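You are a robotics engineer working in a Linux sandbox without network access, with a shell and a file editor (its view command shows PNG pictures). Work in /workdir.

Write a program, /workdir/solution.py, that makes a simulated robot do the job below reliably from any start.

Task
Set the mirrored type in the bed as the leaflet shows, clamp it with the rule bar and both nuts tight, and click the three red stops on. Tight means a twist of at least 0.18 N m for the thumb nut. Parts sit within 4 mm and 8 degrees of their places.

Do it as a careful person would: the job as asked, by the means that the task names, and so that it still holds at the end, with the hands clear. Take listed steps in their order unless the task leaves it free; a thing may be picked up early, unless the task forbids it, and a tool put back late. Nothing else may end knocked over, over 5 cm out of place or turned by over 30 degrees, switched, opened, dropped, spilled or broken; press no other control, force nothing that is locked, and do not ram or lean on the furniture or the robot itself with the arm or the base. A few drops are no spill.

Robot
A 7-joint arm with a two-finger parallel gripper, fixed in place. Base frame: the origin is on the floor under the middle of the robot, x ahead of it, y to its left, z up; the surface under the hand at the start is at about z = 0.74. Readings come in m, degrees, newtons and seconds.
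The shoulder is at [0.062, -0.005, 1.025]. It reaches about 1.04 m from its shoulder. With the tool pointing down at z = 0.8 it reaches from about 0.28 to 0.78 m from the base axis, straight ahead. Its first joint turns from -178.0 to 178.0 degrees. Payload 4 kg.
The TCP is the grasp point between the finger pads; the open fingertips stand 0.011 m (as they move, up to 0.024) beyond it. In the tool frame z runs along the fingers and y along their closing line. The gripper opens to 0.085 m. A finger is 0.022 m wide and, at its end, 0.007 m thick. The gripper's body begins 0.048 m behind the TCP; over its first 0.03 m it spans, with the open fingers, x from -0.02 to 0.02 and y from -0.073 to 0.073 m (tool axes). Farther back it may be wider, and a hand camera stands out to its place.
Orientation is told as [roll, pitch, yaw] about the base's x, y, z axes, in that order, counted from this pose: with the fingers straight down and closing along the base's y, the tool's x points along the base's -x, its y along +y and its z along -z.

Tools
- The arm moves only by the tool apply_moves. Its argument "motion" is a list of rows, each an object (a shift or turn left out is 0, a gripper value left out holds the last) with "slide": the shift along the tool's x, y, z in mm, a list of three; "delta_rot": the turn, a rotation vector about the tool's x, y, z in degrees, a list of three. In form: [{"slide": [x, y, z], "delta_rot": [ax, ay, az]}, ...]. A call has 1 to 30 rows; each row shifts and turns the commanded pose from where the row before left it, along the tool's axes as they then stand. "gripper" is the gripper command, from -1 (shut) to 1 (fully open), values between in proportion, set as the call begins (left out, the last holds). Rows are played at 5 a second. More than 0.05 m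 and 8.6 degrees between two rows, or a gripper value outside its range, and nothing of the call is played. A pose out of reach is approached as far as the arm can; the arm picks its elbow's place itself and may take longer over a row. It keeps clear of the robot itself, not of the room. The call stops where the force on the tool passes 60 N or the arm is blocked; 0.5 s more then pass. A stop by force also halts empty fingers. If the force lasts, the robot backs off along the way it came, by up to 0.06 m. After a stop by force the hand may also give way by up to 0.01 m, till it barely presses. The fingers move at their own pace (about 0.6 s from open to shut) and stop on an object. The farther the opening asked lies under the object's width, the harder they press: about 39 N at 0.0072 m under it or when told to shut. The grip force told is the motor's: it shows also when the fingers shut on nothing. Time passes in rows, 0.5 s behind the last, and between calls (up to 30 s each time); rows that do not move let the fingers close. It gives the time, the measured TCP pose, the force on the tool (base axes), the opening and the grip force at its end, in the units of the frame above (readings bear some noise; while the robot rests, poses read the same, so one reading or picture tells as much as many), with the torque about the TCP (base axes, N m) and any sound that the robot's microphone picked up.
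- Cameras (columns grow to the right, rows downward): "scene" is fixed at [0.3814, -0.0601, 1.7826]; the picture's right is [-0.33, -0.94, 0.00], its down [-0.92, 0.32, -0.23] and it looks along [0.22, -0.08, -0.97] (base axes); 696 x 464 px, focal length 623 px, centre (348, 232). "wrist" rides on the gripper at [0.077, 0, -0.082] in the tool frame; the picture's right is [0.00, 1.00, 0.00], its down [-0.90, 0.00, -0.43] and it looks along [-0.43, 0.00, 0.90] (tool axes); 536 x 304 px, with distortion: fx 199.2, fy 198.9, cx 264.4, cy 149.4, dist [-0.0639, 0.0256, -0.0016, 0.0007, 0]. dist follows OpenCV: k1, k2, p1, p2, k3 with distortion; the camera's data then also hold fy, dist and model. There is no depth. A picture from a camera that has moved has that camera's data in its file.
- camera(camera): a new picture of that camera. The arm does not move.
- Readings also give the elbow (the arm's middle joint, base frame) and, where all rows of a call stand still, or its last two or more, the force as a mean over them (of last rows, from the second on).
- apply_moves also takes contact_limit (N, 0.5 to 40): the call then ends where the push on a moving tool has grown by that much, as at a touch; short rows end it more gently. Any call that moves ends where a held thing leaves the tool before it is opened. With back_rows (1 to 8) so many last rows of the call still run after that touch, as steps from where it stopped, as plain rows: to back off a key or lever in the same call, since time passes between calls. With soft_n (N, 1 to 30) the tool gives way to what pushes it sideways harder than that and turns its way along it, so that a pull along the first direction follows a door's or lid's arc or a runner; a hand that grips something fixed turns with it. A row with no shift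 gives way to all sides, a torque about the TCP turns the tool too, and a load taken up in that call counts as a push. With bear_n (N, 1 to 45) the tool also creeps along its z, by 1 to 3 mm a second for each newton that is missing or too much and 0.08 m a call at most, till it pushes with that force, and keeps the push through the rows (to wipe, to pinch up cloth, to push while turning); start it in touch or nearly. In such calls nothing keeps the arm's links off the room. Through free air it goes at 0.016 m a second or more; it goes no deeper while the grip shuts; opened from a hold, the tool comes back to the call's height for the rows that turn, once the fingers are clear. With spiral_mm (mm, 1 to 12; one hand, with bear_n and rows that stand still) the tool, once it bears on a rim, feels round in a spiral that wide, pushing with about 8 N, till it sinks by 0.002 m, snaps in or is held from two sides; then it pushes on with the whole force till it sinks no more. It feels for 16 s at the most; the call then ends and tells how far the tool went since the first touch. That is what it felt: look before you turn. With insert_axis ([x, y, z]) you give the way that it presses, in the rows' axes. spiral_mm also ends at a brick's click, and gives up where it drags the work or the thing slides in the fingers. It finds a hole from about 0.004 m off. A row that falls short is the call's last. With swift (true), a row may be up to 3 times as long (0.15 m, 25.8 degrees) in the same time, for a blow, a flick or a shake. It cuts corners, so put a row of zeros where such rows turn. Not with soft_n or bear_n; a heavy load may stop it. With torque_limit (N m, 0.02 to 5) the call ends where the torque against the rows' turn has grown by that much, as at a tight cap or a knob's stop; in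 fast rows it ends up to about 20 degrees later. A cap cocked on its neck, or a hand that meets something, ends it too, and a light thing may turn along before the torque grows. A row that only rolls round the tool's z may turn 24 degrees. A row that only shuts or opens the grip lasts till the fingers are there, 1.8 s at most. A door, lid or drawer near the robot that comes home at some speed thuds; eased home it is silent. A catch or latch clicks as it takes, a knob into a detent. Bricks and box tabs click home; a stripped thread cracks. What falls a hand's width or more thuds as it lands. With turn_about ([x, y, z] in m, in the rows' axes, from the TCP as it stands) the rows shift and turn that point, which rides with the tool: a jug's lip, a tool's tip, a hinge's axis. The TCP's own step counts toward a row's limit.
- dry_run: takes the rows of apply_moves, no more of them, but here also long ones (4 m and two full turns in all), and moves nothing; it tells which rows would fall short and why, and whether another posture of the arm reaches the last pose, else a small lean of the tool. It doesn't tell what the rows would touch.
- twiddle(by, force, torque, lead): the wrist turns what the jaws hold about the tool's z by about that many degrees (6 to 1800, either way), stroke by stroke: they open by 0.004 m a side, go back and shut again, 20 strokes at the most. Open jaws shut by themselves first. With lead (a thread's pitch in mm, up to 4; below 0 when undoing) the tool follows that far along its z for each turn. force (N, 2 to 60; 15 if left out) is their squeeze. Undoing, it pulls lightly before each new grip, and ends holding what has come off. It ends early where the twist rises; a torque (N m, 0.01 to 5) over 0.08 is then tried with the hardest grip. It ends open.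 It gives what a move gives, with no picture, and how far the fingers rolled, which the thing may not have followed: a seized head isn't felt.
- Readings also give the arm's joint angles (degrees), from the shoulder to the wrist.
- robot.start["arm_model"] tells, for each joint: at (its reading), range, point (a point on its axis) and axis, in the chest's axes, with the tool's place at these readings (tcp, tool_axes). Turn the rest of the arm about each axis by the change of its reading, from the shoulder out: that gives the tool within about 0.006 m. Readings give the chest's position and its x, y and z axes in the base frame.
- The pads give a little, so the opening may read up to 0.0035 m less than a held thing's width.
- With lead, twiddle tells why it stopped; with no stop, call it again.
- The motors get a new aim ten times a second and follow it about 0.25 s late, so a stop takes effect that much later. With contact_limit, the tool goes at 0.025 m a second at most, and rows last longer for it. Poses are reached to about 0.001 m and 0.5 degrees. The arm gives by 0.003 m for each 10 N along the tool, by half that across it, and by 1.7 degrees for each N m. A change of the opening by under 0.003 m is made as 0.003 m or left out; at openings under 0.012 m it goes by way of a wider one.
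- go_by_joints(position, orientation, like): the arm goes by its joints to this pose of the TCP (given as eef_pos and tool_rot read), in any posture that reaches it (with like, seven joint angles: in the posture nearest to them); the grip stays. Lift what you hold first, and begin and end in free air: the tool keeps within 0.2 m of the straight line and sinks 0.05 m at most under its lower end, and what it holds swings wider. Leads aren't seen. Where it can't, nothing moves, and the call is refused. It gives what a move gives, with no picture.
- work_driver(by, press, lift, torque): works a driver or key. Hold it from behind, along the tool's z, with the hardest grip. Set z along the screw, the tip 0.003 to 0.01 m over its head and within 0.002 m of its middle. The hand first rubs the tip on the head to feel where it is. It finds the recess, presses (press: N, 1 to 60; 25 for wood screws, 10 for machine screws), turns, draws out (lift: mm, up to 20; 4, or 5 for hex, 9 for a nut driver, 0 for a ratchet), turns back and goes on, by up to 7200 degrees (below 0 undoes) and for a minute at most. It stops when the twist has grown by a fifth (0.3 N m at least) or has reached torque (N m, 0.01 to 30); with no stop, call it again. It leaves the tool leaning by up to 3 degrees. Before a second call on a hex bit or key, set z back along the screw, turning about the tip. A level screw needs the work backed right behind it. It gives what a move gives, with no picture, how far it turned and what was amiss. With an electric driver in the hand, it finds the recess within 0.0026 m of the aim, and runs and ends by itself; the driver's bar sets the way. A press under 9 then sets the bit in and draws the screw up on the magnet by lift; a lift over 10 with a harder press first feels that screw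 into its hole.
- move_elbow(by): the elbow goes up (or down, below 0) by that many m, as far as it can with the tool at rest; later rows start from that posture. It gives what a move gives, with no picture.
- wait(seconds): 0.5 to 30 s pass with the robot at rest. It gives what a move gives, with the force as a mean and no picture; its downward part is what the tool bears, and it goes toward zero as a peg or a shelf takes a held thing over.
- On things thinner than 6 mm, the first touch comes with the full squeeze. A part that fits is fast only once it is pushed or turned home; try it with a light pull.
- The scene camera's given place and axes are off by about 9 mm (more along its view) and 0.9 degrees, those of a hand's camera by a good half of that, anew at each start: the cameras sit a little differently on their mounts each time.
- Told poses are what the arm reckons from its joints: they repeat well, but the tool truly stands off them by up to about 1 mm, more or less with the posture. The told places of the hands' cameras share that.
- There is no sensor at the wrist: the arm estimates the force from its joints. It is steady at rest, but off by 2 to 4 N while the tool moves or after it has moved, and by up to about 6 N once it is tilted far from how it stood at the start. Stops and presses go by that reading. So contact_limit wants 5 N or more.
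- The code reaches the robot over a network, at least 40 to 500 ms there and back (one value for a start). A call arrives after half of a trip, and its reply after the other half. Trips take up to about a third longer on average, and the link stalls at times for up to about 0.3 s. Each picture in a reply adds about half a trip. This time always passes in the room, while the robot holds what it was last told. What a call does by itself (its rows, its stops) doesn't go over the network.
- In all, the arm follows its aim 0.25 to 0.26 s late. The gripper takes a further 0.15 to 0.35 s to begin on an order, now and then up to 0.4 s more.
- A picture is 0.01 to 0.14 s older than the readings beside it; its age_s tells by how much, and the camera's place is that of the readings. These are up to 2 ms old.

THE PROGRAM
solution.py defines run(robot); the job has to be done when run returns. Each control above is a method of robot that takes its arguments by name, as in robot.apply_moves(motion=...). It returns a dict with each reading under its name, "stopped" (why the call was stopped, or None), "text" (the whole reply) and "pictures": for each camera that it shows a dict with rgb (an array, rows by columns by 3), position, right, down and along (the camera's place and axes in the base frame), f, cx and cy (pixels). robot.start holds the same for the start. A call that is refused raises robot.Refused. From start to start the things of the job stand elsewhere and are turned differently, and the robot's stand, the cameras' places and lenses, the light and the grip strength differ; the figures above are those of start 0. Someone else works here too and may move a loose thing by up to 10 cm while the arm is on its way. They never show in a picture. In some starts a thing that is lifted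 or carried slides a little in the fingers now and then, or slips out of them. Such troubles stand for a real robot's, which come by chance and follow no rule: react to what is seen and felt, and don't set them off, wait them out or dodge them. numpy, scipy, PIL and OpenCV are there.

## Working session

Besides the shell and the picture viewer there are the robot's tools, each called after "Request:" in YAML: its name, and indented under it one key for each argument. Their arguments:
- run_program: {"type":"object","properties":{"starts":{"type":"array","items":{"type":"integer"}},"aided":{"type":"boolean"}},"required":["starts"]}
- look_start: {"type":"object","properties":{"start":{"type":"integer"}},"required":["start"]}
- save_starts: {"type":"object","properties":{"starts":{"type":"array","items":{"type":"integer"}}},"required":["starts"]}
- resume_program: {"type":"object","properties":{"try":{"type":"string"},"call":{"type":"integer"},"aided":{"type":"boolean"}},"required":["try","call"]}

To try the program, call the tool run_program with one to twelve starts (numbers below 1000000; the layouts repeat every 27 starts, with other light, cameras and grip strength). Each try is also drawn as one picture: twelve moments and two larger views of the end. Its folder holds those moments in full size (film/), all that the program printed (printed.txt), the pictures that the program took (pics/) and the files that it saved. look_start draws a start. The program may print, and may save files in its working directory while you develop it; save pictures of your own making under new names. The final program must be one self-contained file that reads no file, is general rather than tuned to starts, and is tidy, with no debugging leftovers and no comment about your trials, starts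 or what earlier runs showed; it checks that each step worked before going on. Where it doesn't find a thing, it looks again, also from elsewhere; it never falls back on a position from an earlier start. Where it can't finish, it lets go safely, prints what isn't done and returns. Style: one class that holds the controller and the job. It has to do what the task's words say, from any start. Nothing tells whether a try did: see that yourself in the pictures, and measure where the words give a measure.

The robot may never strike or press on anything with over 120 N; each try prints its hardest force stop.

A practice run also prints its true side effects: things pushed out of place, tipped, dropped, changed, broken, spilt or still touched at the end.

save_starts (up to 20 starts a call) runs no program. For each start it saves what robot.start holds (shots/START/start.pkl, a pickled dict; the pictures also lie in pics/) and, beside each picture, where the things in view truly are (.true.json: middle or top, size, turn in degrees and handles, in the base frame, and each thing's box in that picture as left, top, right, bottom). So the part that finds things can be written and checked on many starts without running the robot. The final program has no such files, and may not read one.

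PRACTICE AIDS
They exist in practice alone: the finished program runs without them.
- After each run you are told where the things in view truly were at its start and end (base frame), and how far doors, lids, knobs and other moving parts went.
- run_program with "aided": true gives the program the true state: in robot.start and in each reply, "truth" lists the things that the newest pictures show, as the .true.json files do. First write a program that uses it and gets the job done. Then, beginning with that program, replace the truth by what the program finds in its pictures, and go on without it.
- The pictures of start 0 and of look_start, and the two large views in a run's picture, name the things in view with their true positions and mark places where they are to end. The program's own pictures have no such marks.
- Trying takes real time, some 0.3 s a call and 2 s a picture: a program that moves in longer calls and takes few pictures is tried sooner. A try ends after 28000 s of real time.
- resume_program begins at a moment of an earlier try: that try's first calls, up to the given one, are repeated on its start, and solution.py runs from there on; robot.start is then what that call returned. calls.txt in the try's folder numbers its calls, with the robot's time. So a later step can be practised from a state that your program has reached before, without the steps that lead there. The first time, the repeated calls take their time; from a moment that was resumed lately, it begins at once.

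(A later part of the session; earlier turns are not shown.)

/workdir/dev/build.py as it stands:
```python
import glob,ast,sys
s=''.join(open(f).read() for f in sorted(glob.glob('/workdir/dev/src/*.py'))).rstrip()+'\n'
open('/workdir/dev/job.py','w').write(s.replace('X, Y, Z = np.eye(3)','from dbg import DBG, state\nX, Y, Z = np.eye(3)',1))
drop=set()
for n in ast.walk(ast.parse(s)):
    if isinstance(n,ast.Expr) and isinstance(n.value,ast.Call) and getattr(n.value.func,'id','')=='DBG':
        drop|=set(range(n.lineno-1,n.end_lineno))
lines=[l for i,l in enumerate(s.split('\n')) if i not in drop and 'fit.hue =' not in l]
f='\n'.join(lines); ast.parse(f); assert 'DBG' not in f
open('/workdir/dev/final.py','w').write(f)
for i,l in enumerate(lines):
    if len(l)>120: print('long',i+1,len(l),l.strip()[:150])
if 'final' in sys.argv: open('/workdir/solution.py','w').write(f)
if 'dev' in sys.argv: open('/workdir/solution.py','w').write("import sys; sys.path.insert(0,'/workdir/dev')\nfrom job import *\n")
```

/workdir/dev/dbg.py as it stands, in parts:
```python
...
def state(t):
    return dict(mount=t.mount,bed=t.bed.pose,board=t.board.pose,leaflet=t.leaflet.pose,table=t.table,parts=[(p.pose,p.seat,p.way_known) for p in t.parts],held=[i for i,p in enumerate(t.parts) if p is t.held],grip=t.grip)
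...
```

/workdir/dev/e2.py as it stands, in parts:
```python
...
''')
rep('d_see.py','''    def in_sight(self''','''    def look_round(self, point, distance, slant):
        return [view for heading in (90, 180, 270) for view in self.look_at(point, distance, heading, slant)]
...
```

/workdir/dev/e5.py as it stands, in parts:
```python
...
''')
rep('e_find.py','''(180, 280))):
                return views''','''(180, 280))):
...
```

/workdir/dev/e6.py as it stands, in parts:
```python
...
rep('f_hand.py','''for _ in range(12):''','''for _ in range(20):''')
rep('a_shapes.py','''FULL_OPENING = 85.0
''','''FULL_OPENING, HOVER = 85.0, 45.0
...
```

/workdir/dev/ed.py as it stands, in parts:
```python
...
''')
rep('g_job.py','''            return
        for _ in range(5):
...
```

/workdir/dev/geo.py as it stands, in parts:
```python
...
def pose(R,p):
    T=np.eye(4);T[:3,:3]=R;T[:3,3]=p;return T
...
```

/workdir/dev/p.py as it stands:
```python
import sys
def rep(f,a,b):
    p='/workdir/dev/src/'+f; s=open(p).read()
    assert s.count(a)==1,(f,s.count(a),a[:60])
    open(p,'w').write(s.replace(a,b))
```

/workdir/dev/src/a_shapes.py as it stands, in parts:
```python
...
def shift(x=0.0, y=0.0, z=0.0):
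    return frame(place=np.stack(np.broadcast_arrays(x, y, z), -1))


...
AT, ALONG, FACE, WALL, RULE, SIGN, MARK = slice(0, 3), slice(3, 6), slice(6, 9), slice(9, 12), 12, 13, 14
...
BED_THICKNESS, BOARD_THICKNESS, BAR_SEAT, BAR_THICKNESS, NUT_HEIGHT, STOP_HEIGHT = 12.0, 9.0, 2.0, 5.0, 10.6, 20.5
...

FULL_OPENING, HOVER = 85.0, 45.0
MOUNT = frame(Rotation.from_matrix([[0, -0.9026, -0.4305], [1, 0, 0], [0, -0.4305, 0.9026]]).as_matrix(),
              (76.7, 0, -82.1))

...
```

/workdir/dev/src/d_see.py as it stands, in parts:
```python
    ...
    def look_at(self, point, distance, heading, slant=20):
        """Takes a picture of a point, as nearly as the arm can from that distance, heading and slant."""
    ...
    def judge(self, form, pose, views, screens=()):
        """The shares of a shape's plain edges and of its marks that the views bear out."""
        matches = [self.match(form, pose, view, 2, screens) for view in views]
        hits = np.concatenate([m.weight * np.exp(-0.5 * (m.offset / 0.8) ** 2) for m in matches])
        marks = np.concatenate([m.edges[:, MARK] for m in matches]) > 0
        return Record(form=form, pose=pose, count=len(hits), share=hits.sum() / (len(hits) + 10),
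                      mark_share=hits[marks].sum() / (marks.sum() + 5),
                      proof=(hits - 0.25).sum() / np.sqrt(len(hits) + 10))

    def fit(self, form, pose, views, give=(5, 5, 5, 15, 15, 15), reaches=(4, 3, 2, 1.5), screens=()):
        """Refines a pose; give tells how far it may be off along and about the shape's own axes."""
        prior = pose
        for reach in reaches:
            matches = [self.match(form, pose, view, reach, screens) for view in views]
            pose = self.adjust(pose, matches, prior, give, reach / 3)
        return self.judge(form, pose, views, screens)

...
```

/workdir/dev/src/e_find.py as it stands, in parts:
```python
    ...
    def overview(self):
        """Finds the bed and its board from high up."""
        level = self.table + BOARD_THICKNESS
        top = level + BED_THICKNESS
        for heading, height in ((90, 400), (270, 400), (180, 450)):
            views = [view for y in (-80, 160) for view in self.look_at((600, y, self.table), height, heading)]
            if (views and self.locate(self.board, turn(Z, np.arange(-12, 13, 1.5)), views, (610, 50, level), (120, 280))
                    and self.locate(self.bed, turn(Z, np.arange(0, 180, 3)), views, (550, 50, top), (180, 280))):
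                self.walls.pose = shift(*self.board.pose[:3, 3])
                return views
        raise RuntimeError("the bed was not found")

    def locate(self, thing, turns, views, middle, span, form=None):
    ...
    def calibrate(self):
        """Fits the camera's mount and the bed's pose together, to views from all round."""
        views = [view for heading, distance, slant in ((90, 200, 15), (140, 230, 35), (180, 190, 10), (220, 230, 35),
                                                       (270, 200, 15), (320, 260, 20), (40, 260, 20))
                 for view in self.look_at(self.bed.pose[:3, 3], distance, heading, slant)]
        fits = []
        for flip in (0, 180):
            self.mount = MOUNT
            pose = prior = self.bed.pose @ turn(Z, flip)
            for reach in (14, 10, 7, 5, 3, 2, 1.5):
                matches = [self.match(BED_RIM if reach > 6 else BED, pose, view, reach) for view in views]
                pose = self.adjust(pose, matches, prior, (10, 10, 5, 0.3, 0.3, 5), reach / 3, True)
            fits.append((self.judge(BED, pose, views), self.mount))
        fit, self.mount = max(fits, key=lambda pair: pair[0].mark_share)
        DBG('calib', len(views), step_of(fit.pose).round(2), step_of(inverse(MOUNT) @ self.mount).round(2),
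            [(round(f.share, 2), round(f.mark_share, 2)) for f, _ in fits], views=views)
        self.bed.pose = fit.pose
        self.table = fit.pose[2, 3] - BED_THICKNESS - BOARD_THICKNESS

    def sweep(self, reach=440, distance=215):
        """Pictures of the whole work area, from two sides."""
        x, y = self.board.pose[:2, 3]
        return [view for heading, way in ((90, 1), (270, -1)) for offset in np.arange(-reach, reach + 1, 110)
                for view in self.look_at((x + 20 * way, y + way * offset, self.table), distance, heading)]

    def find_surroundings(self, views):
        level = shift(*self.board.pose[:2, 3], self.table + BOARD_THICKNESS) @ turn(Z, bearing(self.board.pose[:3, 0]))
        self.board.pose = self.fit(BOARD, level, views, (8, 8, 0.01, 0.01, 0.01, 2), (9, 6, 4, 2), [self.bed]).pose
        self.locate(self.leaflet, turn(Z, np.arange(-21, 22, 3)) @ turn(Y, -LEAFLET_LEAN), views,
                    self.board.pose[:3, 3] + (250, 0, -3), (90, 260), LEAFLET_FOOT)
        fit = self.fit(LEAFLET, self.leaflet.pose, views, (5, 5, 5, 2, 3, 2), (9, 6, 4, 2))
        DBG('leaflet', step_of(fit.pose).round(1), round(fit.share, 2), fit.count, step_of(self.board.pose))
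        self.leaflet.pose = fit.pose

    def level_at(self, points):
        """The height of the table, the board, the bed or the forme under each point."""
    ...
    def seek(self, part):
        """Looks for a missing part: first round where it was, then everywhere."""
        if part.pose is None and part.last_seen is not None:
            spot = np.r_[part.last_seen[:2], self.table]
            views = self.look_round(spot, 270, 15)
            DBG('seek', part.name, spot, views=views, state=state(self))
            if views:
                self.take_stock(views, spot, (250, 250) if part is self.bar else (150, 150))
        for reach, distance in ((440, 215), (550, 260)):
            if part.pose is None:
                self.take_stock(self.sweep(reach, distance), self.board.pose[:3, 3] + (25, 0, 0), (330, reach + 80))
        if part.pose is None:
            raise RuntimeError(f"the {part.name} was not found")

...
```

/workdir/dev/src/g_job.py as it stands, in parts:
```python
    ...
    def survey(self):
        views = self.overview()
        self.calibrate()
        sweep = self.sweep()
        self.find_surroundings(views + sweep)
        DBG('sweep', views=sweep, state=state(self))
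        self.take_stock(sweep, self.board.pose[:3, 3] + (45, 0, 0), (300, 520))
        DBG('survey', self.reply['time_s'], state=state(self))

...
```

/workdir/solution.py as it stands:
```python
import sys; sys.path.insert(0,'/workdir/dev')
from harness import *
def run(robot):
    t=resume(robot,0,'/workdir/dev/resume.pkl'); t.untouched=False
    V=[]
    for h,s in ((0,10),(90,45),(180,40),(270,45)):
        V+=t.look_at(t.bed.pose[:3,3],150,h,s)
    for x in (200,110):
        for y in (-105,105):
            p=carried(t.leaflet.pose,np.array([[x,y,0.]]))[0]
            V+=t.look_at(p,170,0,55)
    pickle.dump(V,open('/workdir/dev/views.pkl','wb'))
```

View /workdir/dev/a.png

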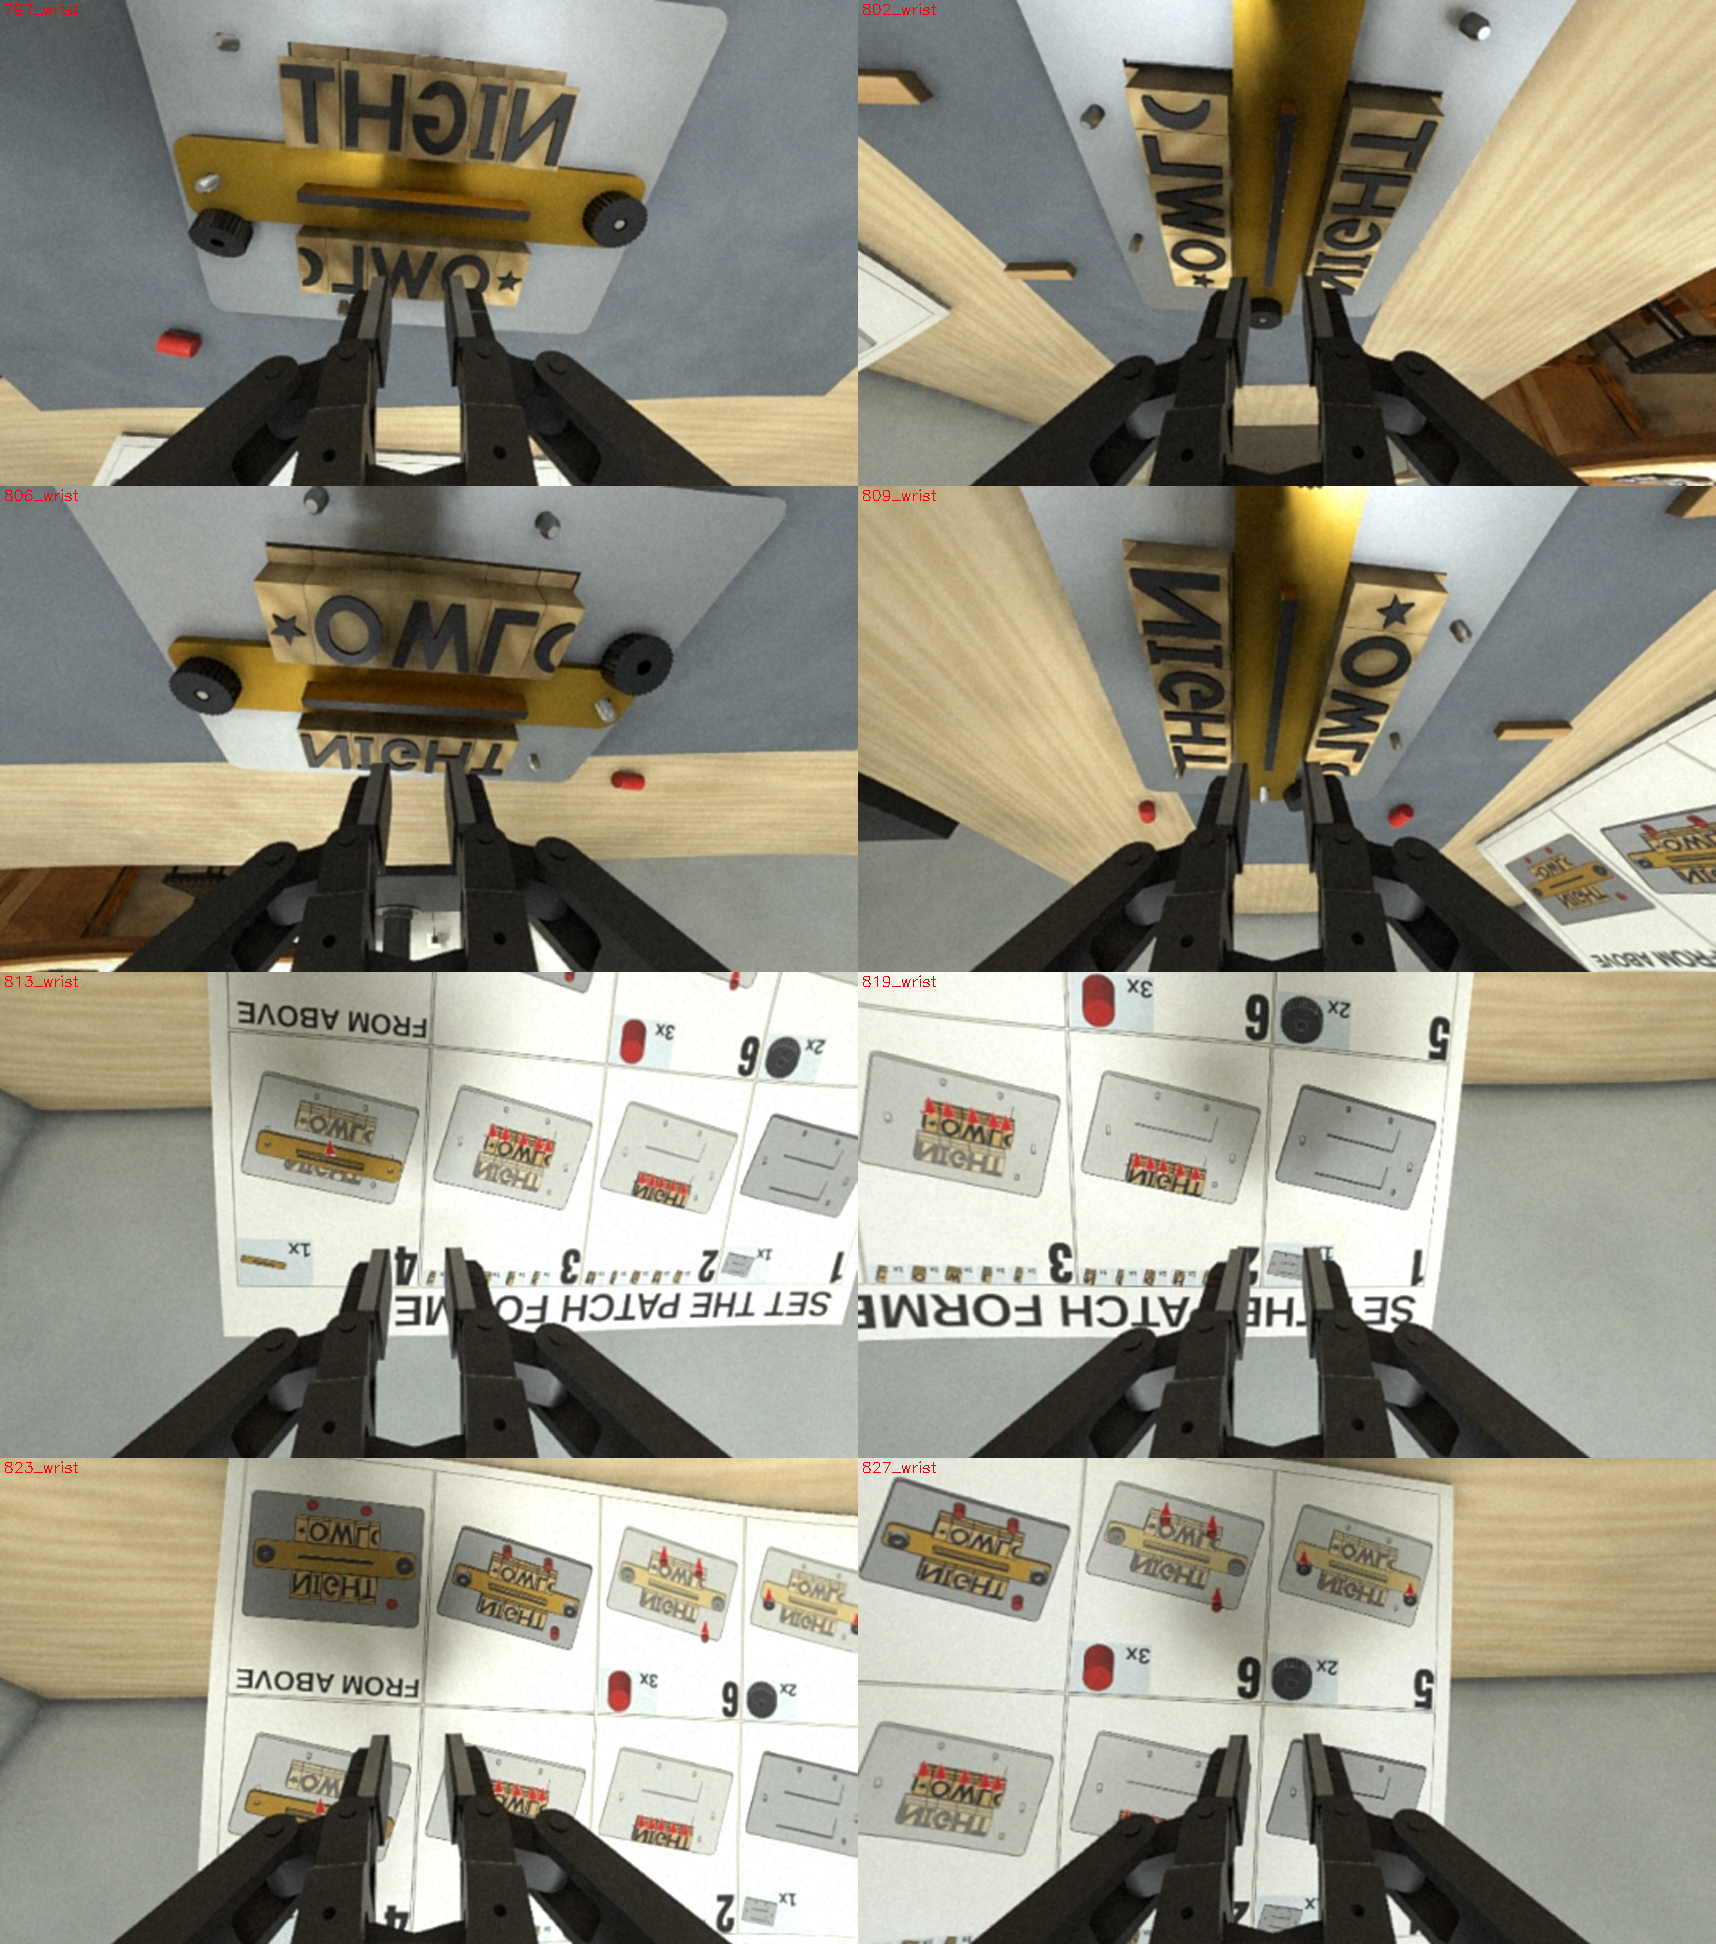

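```bash
cd /workdir/dev; python build.py final; python lint.py; wc -l ../solution.py; grep -n 'DBG\|dbg\|open(\|pickle\|print' ../solution.py; grep -n '#' ../solution.py | grep -v -- '-----' ; sed -n '/^def pixels/,/^class /p' ../solution.py | head -80; python -m pyflakes ../solution.py 2>&1 | head
```

```text
unused fn run
unused method __init__
unused field None
1628 lines
1627 ../solution.py
1617:            print(f"Stopped: {trouble}.")
1623:        print("Not done: " + ", ".join(undone) if undone else "The type is set and clamped, and the stops are on.")
81:# A shape has edges, to be seen, and boxes, to be kept clear of. An edge is a table row: a point,
82:# its direction, the normals of its two faces, the rule that says when it shows, whether it is
83:# brighter (1) or darker (-1) outside, and whether it is a mark that tells the thing or its way round.
187:# Each block's width, its face as seen from above, and whether it looks the same after a half turn.
206:# The forme as the leaflet shows it, in the bed's frame: each row is set from the +x end of its pocket.
228:# The board lies in the middle of the table, and walls stand at the table's right and far edges.
243:BAR_SLIDES = shift(np.arange(-84, 85, 6))  # The bar's long edges fit wherever it is put along them.
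340:# A view is a picture with the lens's data and the pose and opening of the hand that took it.
420:        self.walls = Record(form=WALLS, pose=shift(590, 230, self.table))  # Taken as near, till the board is found.
575:            # Where the wrist comes straight on a far way, the elbow may swing right out to either side.
1068:        # The jaws square up a part that they meet a little askew.
def pixels(view, points):
    """Where points of the camera's frame show in the picture."""
    k1, k2, p1, p2 = view.dist[:4]
    depth = np.maximum(points[..., 2], 1e-3)
    x, y = points[..., 0] / depth, points[..., 1] / depth
    r2 = np.minimum(x * x + y * y, 4)
    radial = 1 + k1 * r2 + k2 * r2 * r2
    return np.stack([x * radial + 2 * p1 * x * y + p2 * (r2 + 2 * x * x),
                     y * radial + 2 * p2 * x * y + p1 * (r2 + 2 * y * y)], -1) * view.focal + view.centre


def sampled(image, at, how=cv2.INTER_LINEAR):
    return cv2.remap(image, np.clip(at, -1e4, 1e4).astype(np.float32), None, how, borderMode=cv2.BORDER_REPLICATE)


def inside(view, at, margin=3):
    return ((at > margin) & (at < np.array(view.rgb.shape[1::-1]) - 1 - margin)).all(-1)


def hidden(points, eye, boxes):
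    """Whether boxes stand between points and an eye."""
    ray = (eye[..., None, :] - points)[..., None, :]
    ray = np.where(abs(ray) < 1e-6, 1e-6, ray)
    one, other = (boxes[:, 0] + 0.2 - points[:, None]) / ray, (boxes[:, 1] - 0.2 - points[:, None]) / ray
    return (np.maximum(np.minimum(one, other).max(-1), 0) < np.minimum(np.maximum(one, other).min(-1), 1)).any(-1)


def showing(form, eye):
    """Which edges of a shape show from an eye, or from each of several, given in the shape's frame."""
    edges = form.edges
    face, wall = [eye @ edges[:, side].T > (edges[:, side] * edges[:, AT]).sum(1) for side in (FACE, WALL)]
    shows = np.choose(edges[:, RULE].astype(int), [face | wall, face & wall, face ^ wall, face & ~wall])
    return shows & ~hidden(edges[:, AT], eye, form.boxes) if form.kind in ("block", "bar") else shows


def nearest_edges(view, at, normal, sign, reach):
    """Looks along each normal for a step in colour; gives its offset in pixels and its contrast."""
    offsets = np.arange(-reach - 2, reach + 2.01, 0.5)
    line = at[:, None] + offsets[:, None] * normal[:, None]
    across = normal[:, None, ::-1] * (1, -1)
    profile = sum(sampled(view.rgb, line + k * across, cv2.INTER_CUBIC) for k in (-1, 0, 1)) / 3
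    slope = 2 * gaussian_filter1d(profile, 1.2, axis=1, order=1)
    size = np.sqrt((slope ** 2).mean(2))
    strength = np.where(slope[..., :2].sum(2) * sign[:, None] < 0, 0, size / (profile.mean(2) + 40))
    peak = (size > np.roll(size, 1, 1)) & (size >= np.roll(size, -1, 1)) & (abs(offsets) <= reach)
    best = 1 + (peak * np.sqrt(strength) * np.exp(-0.5 * (offsets / reach) ** 2))[:, 1:-1].argmax(1)
    rows = np.arange(len(at))
    before, top, after = (size[rows, best + k] for k in (-1, 0, 1))
    fine = 0.25 * (before - after) / np.minimum(before - 2 * top + after, -1e-6)
    return offsets[best] + np.clip(fine, -0.5, 0.5), (peak * strength)[rows, best]


def edge_maps(patch, known):
    """How well a patch has an edge across each of 16 directions: first of any sign, then brighter ahead."""
    smooth = cv2.GaussianBlur(patch, (0, 0), 0.8)
    rows, columns = (cv2.Sobel(smooth, cv2.CV_32F, *order) / 8 for order in ((0, 1), (1, 0)))
    strongest = (rows ** 2 + columns ** 2).argmax(2)[..., None]
    row, column = (np.take_along_axis(slope, strongest, 2)[..., 0] for slope in (rows, columns))
    contrast = np.hypot(row, column) / (smooth.mean(2) + 40)
    weight = known * contrast ** 2 / (contrast ** 2 + 0.04 ** 2)
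    cosine = np.cos(np.arctan2(column, row) - np.arange(16, dtype=np.float32)[:, None, None] * np.float32(np.pi / 8))
    maps = np.concatenate([cosine ** 4 - 0.375, 1.2 * (np.maximum(cosine, 0) ** 4 - 0.19 - 0.2 * (cosine < 0))])
    return np.array([cv2.GaussianBlur(layer * weight, (0, 0), 1.2)[::2, ::2] for layer in maps])


class Typesetter:
python3.13: No module named pyflakes
```

```bash
cd /workdir/runs; grep -h '^locate leaflet' 0[23]*/dbg.txt | awk '{print $(NF-1)}' | sort -n | head -8 | tr '\n' ' '; echo; grep -h '^leaflet' 0[23]*/dbg.txt | sed 's/\[[^]]*\]//g' | awk '{print $2}' | sort -n | head -8 | tr '\n' ' '; echo;  grep -h '^calib' 0[23]*/dbg.txt | sed 's/np.float[0-9]*//g; s/.*\] \[(/(/' | tr -d '()[],' | awk '{a=($2>$4)?$1:$3; d=($2>$4)?$2-$4:$4-$2; print a, d}' | sort -n -k2 | head -5 | tr '\n' '|';  grep -h '^calib' 0[23]*/dbg.txt | sed 's/np.float[0-9]*//g; s/.*\] \[(/(/' | tr -d '()[],' | awk '{a=($2>$4)?$1:$3; print a}' | sort -n | head -5 | tr '\n' '|'; grep -h '^locate b' 0[23]*/dbg.txt | awk '{print $2, $(NF-1)}' | sort -n -k2 | head -8 | tr '\n' ' '
```

```text
0.67 0.67 0.68 0.71 0.73 0.78 0.78 0.79 
0.65 0.7 0.7 0.73 0.76 0.78 0.79 0.79 
0.63 0.61|0.73 0.62|0.74 0.63|0.65 0.64|0.67 0.64|0.63|0.65|0.66|0.66|0.67|bed 0.38 bed 0.42 bed 0.44 bed 0.44 bed 0.45 bed 0.45 bed 0.46 bed 0.46 
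```

```bash
cd /workdir/dev; python - <<'EOF'
from p import rep
rep('e_find.py','''                self.walls.pose = shift(*self.board.pose[:3, 3])
                return views
''','''                self.walls.pose = shift(*self.board.pose[:3, 3])
                if self.calibrate():
                    return views
''')
rep('e_find.py','''"""Finds the bed and its board from high up."""''','''"""Finds the bed and its board from high up, and then measures the bed from close by."""''')
rep('e_find.py','''"""Fits the camera's mount and the bed's pose together, to views from all round."""''','''"""Fits the camera's mount and the bed's pose together, to views from all round; tells whether they fit."""''')
rep('e_find.py','''        self.bed.pose = fit.pose
        self.table = fit.pose[2, 3] - BED_THICKNESS - BOARD_THICKNESS
''','''        if fit.share < 0.35:
            self.mount = MOUNT
            return False
        self.bed.pose = fit.pose
        self.table = fit.pose[2, 3] - BED_THICKNESS - BOARD_THICKNESS
        return True
''')
rep('e_find.py','''    def sweep(self, reach=440, distance=215):
        """Pictures of the whole work area, from two sides."""
        x, y = self.board.pose[:2, 3]
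        return [view for heading, way in ((90, 1), (270, -1)) for offset in np.arange(-reach, reach + 1, 110)
                for view in self.look_at((x + 20 * way, y + way * offset, self.table), distance, heading)]

    def find_surroundings(self, views):
''','''    def sweep(self, reach, distance):
        """Pictures of the whole work area, from two sides."""
        x, y = self.board.pose[:2, 3]
        views = [view for heading, way in ((90, 1), (270, -1)) for offset in np.arange(-reach, reach + 1, 110)
                 for view in self.look_at((x + 20 * way, y + way * offset, self.table), distance, heading)]
        if not views:
            raise RuntimeError("the arm could not get over the work")
        return views

    def find_surroundings(self, views):
        """Measures the board and the leaflet, which the hand has to keep off; tells whether the leaflet was seen."""
''')
rep('e_find.py','''        self.leaflet.pose = fit.pose
''','''        self.leaflet.pose = fit.pose
        return fit.share > 0.25
''')
rep('e_find.py','''for reach, distance in ((440, 215), (550, 260)):''','''for reach, distance in SWEEPS:''')
rep('a_shapes.py','''FULL_OPENING, HOVER = 85.0, 45.0
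''','''FULL_OPENING, HOVER = 85.0, 45.0
SWEEPS = (440, 215), (550, 260)  # How far to either side the camera goes, and from how far it looks.
''')
rep('g_job.py','''        views = self.overview()
        self.calibrate()
        sweep = self.sweep()
        self.find_surroundings(views + sweep)
        DBG('sweep', views=sweep, state=state(self))
''','''        """Finds all that stands and lies on the table."""
        views = self.overview()
        for reach, distance in SWEEPS:
            sweep = self.sweep(reach, distance)
            if self.find_surroundings(views + sweep):
                break
        else:
            raise RuntimeError("the leaflet was not found")
        DBG('sweep', views=sweep, state=state(self))
''')
rep('d_see.py','''        hits = np.concatenate([m.weight * np.exp(-0.5 * (m.offset / 0.8) ** 2) for m in matches])
        marks = np.concatenate([m.edges[:, MARK] for m in matches]) > 0''','''        hits = np.concatenate([[], *(m.weight * np.exp(-0.5 * (m.offset / 0.8) ** 2) for m in matches)])
        marks = np.concatenate([[], *(m.edges[:, MARK] for m in matches)]) > 0''')
EOF
python build.py dev
```

```text
(no output)
```

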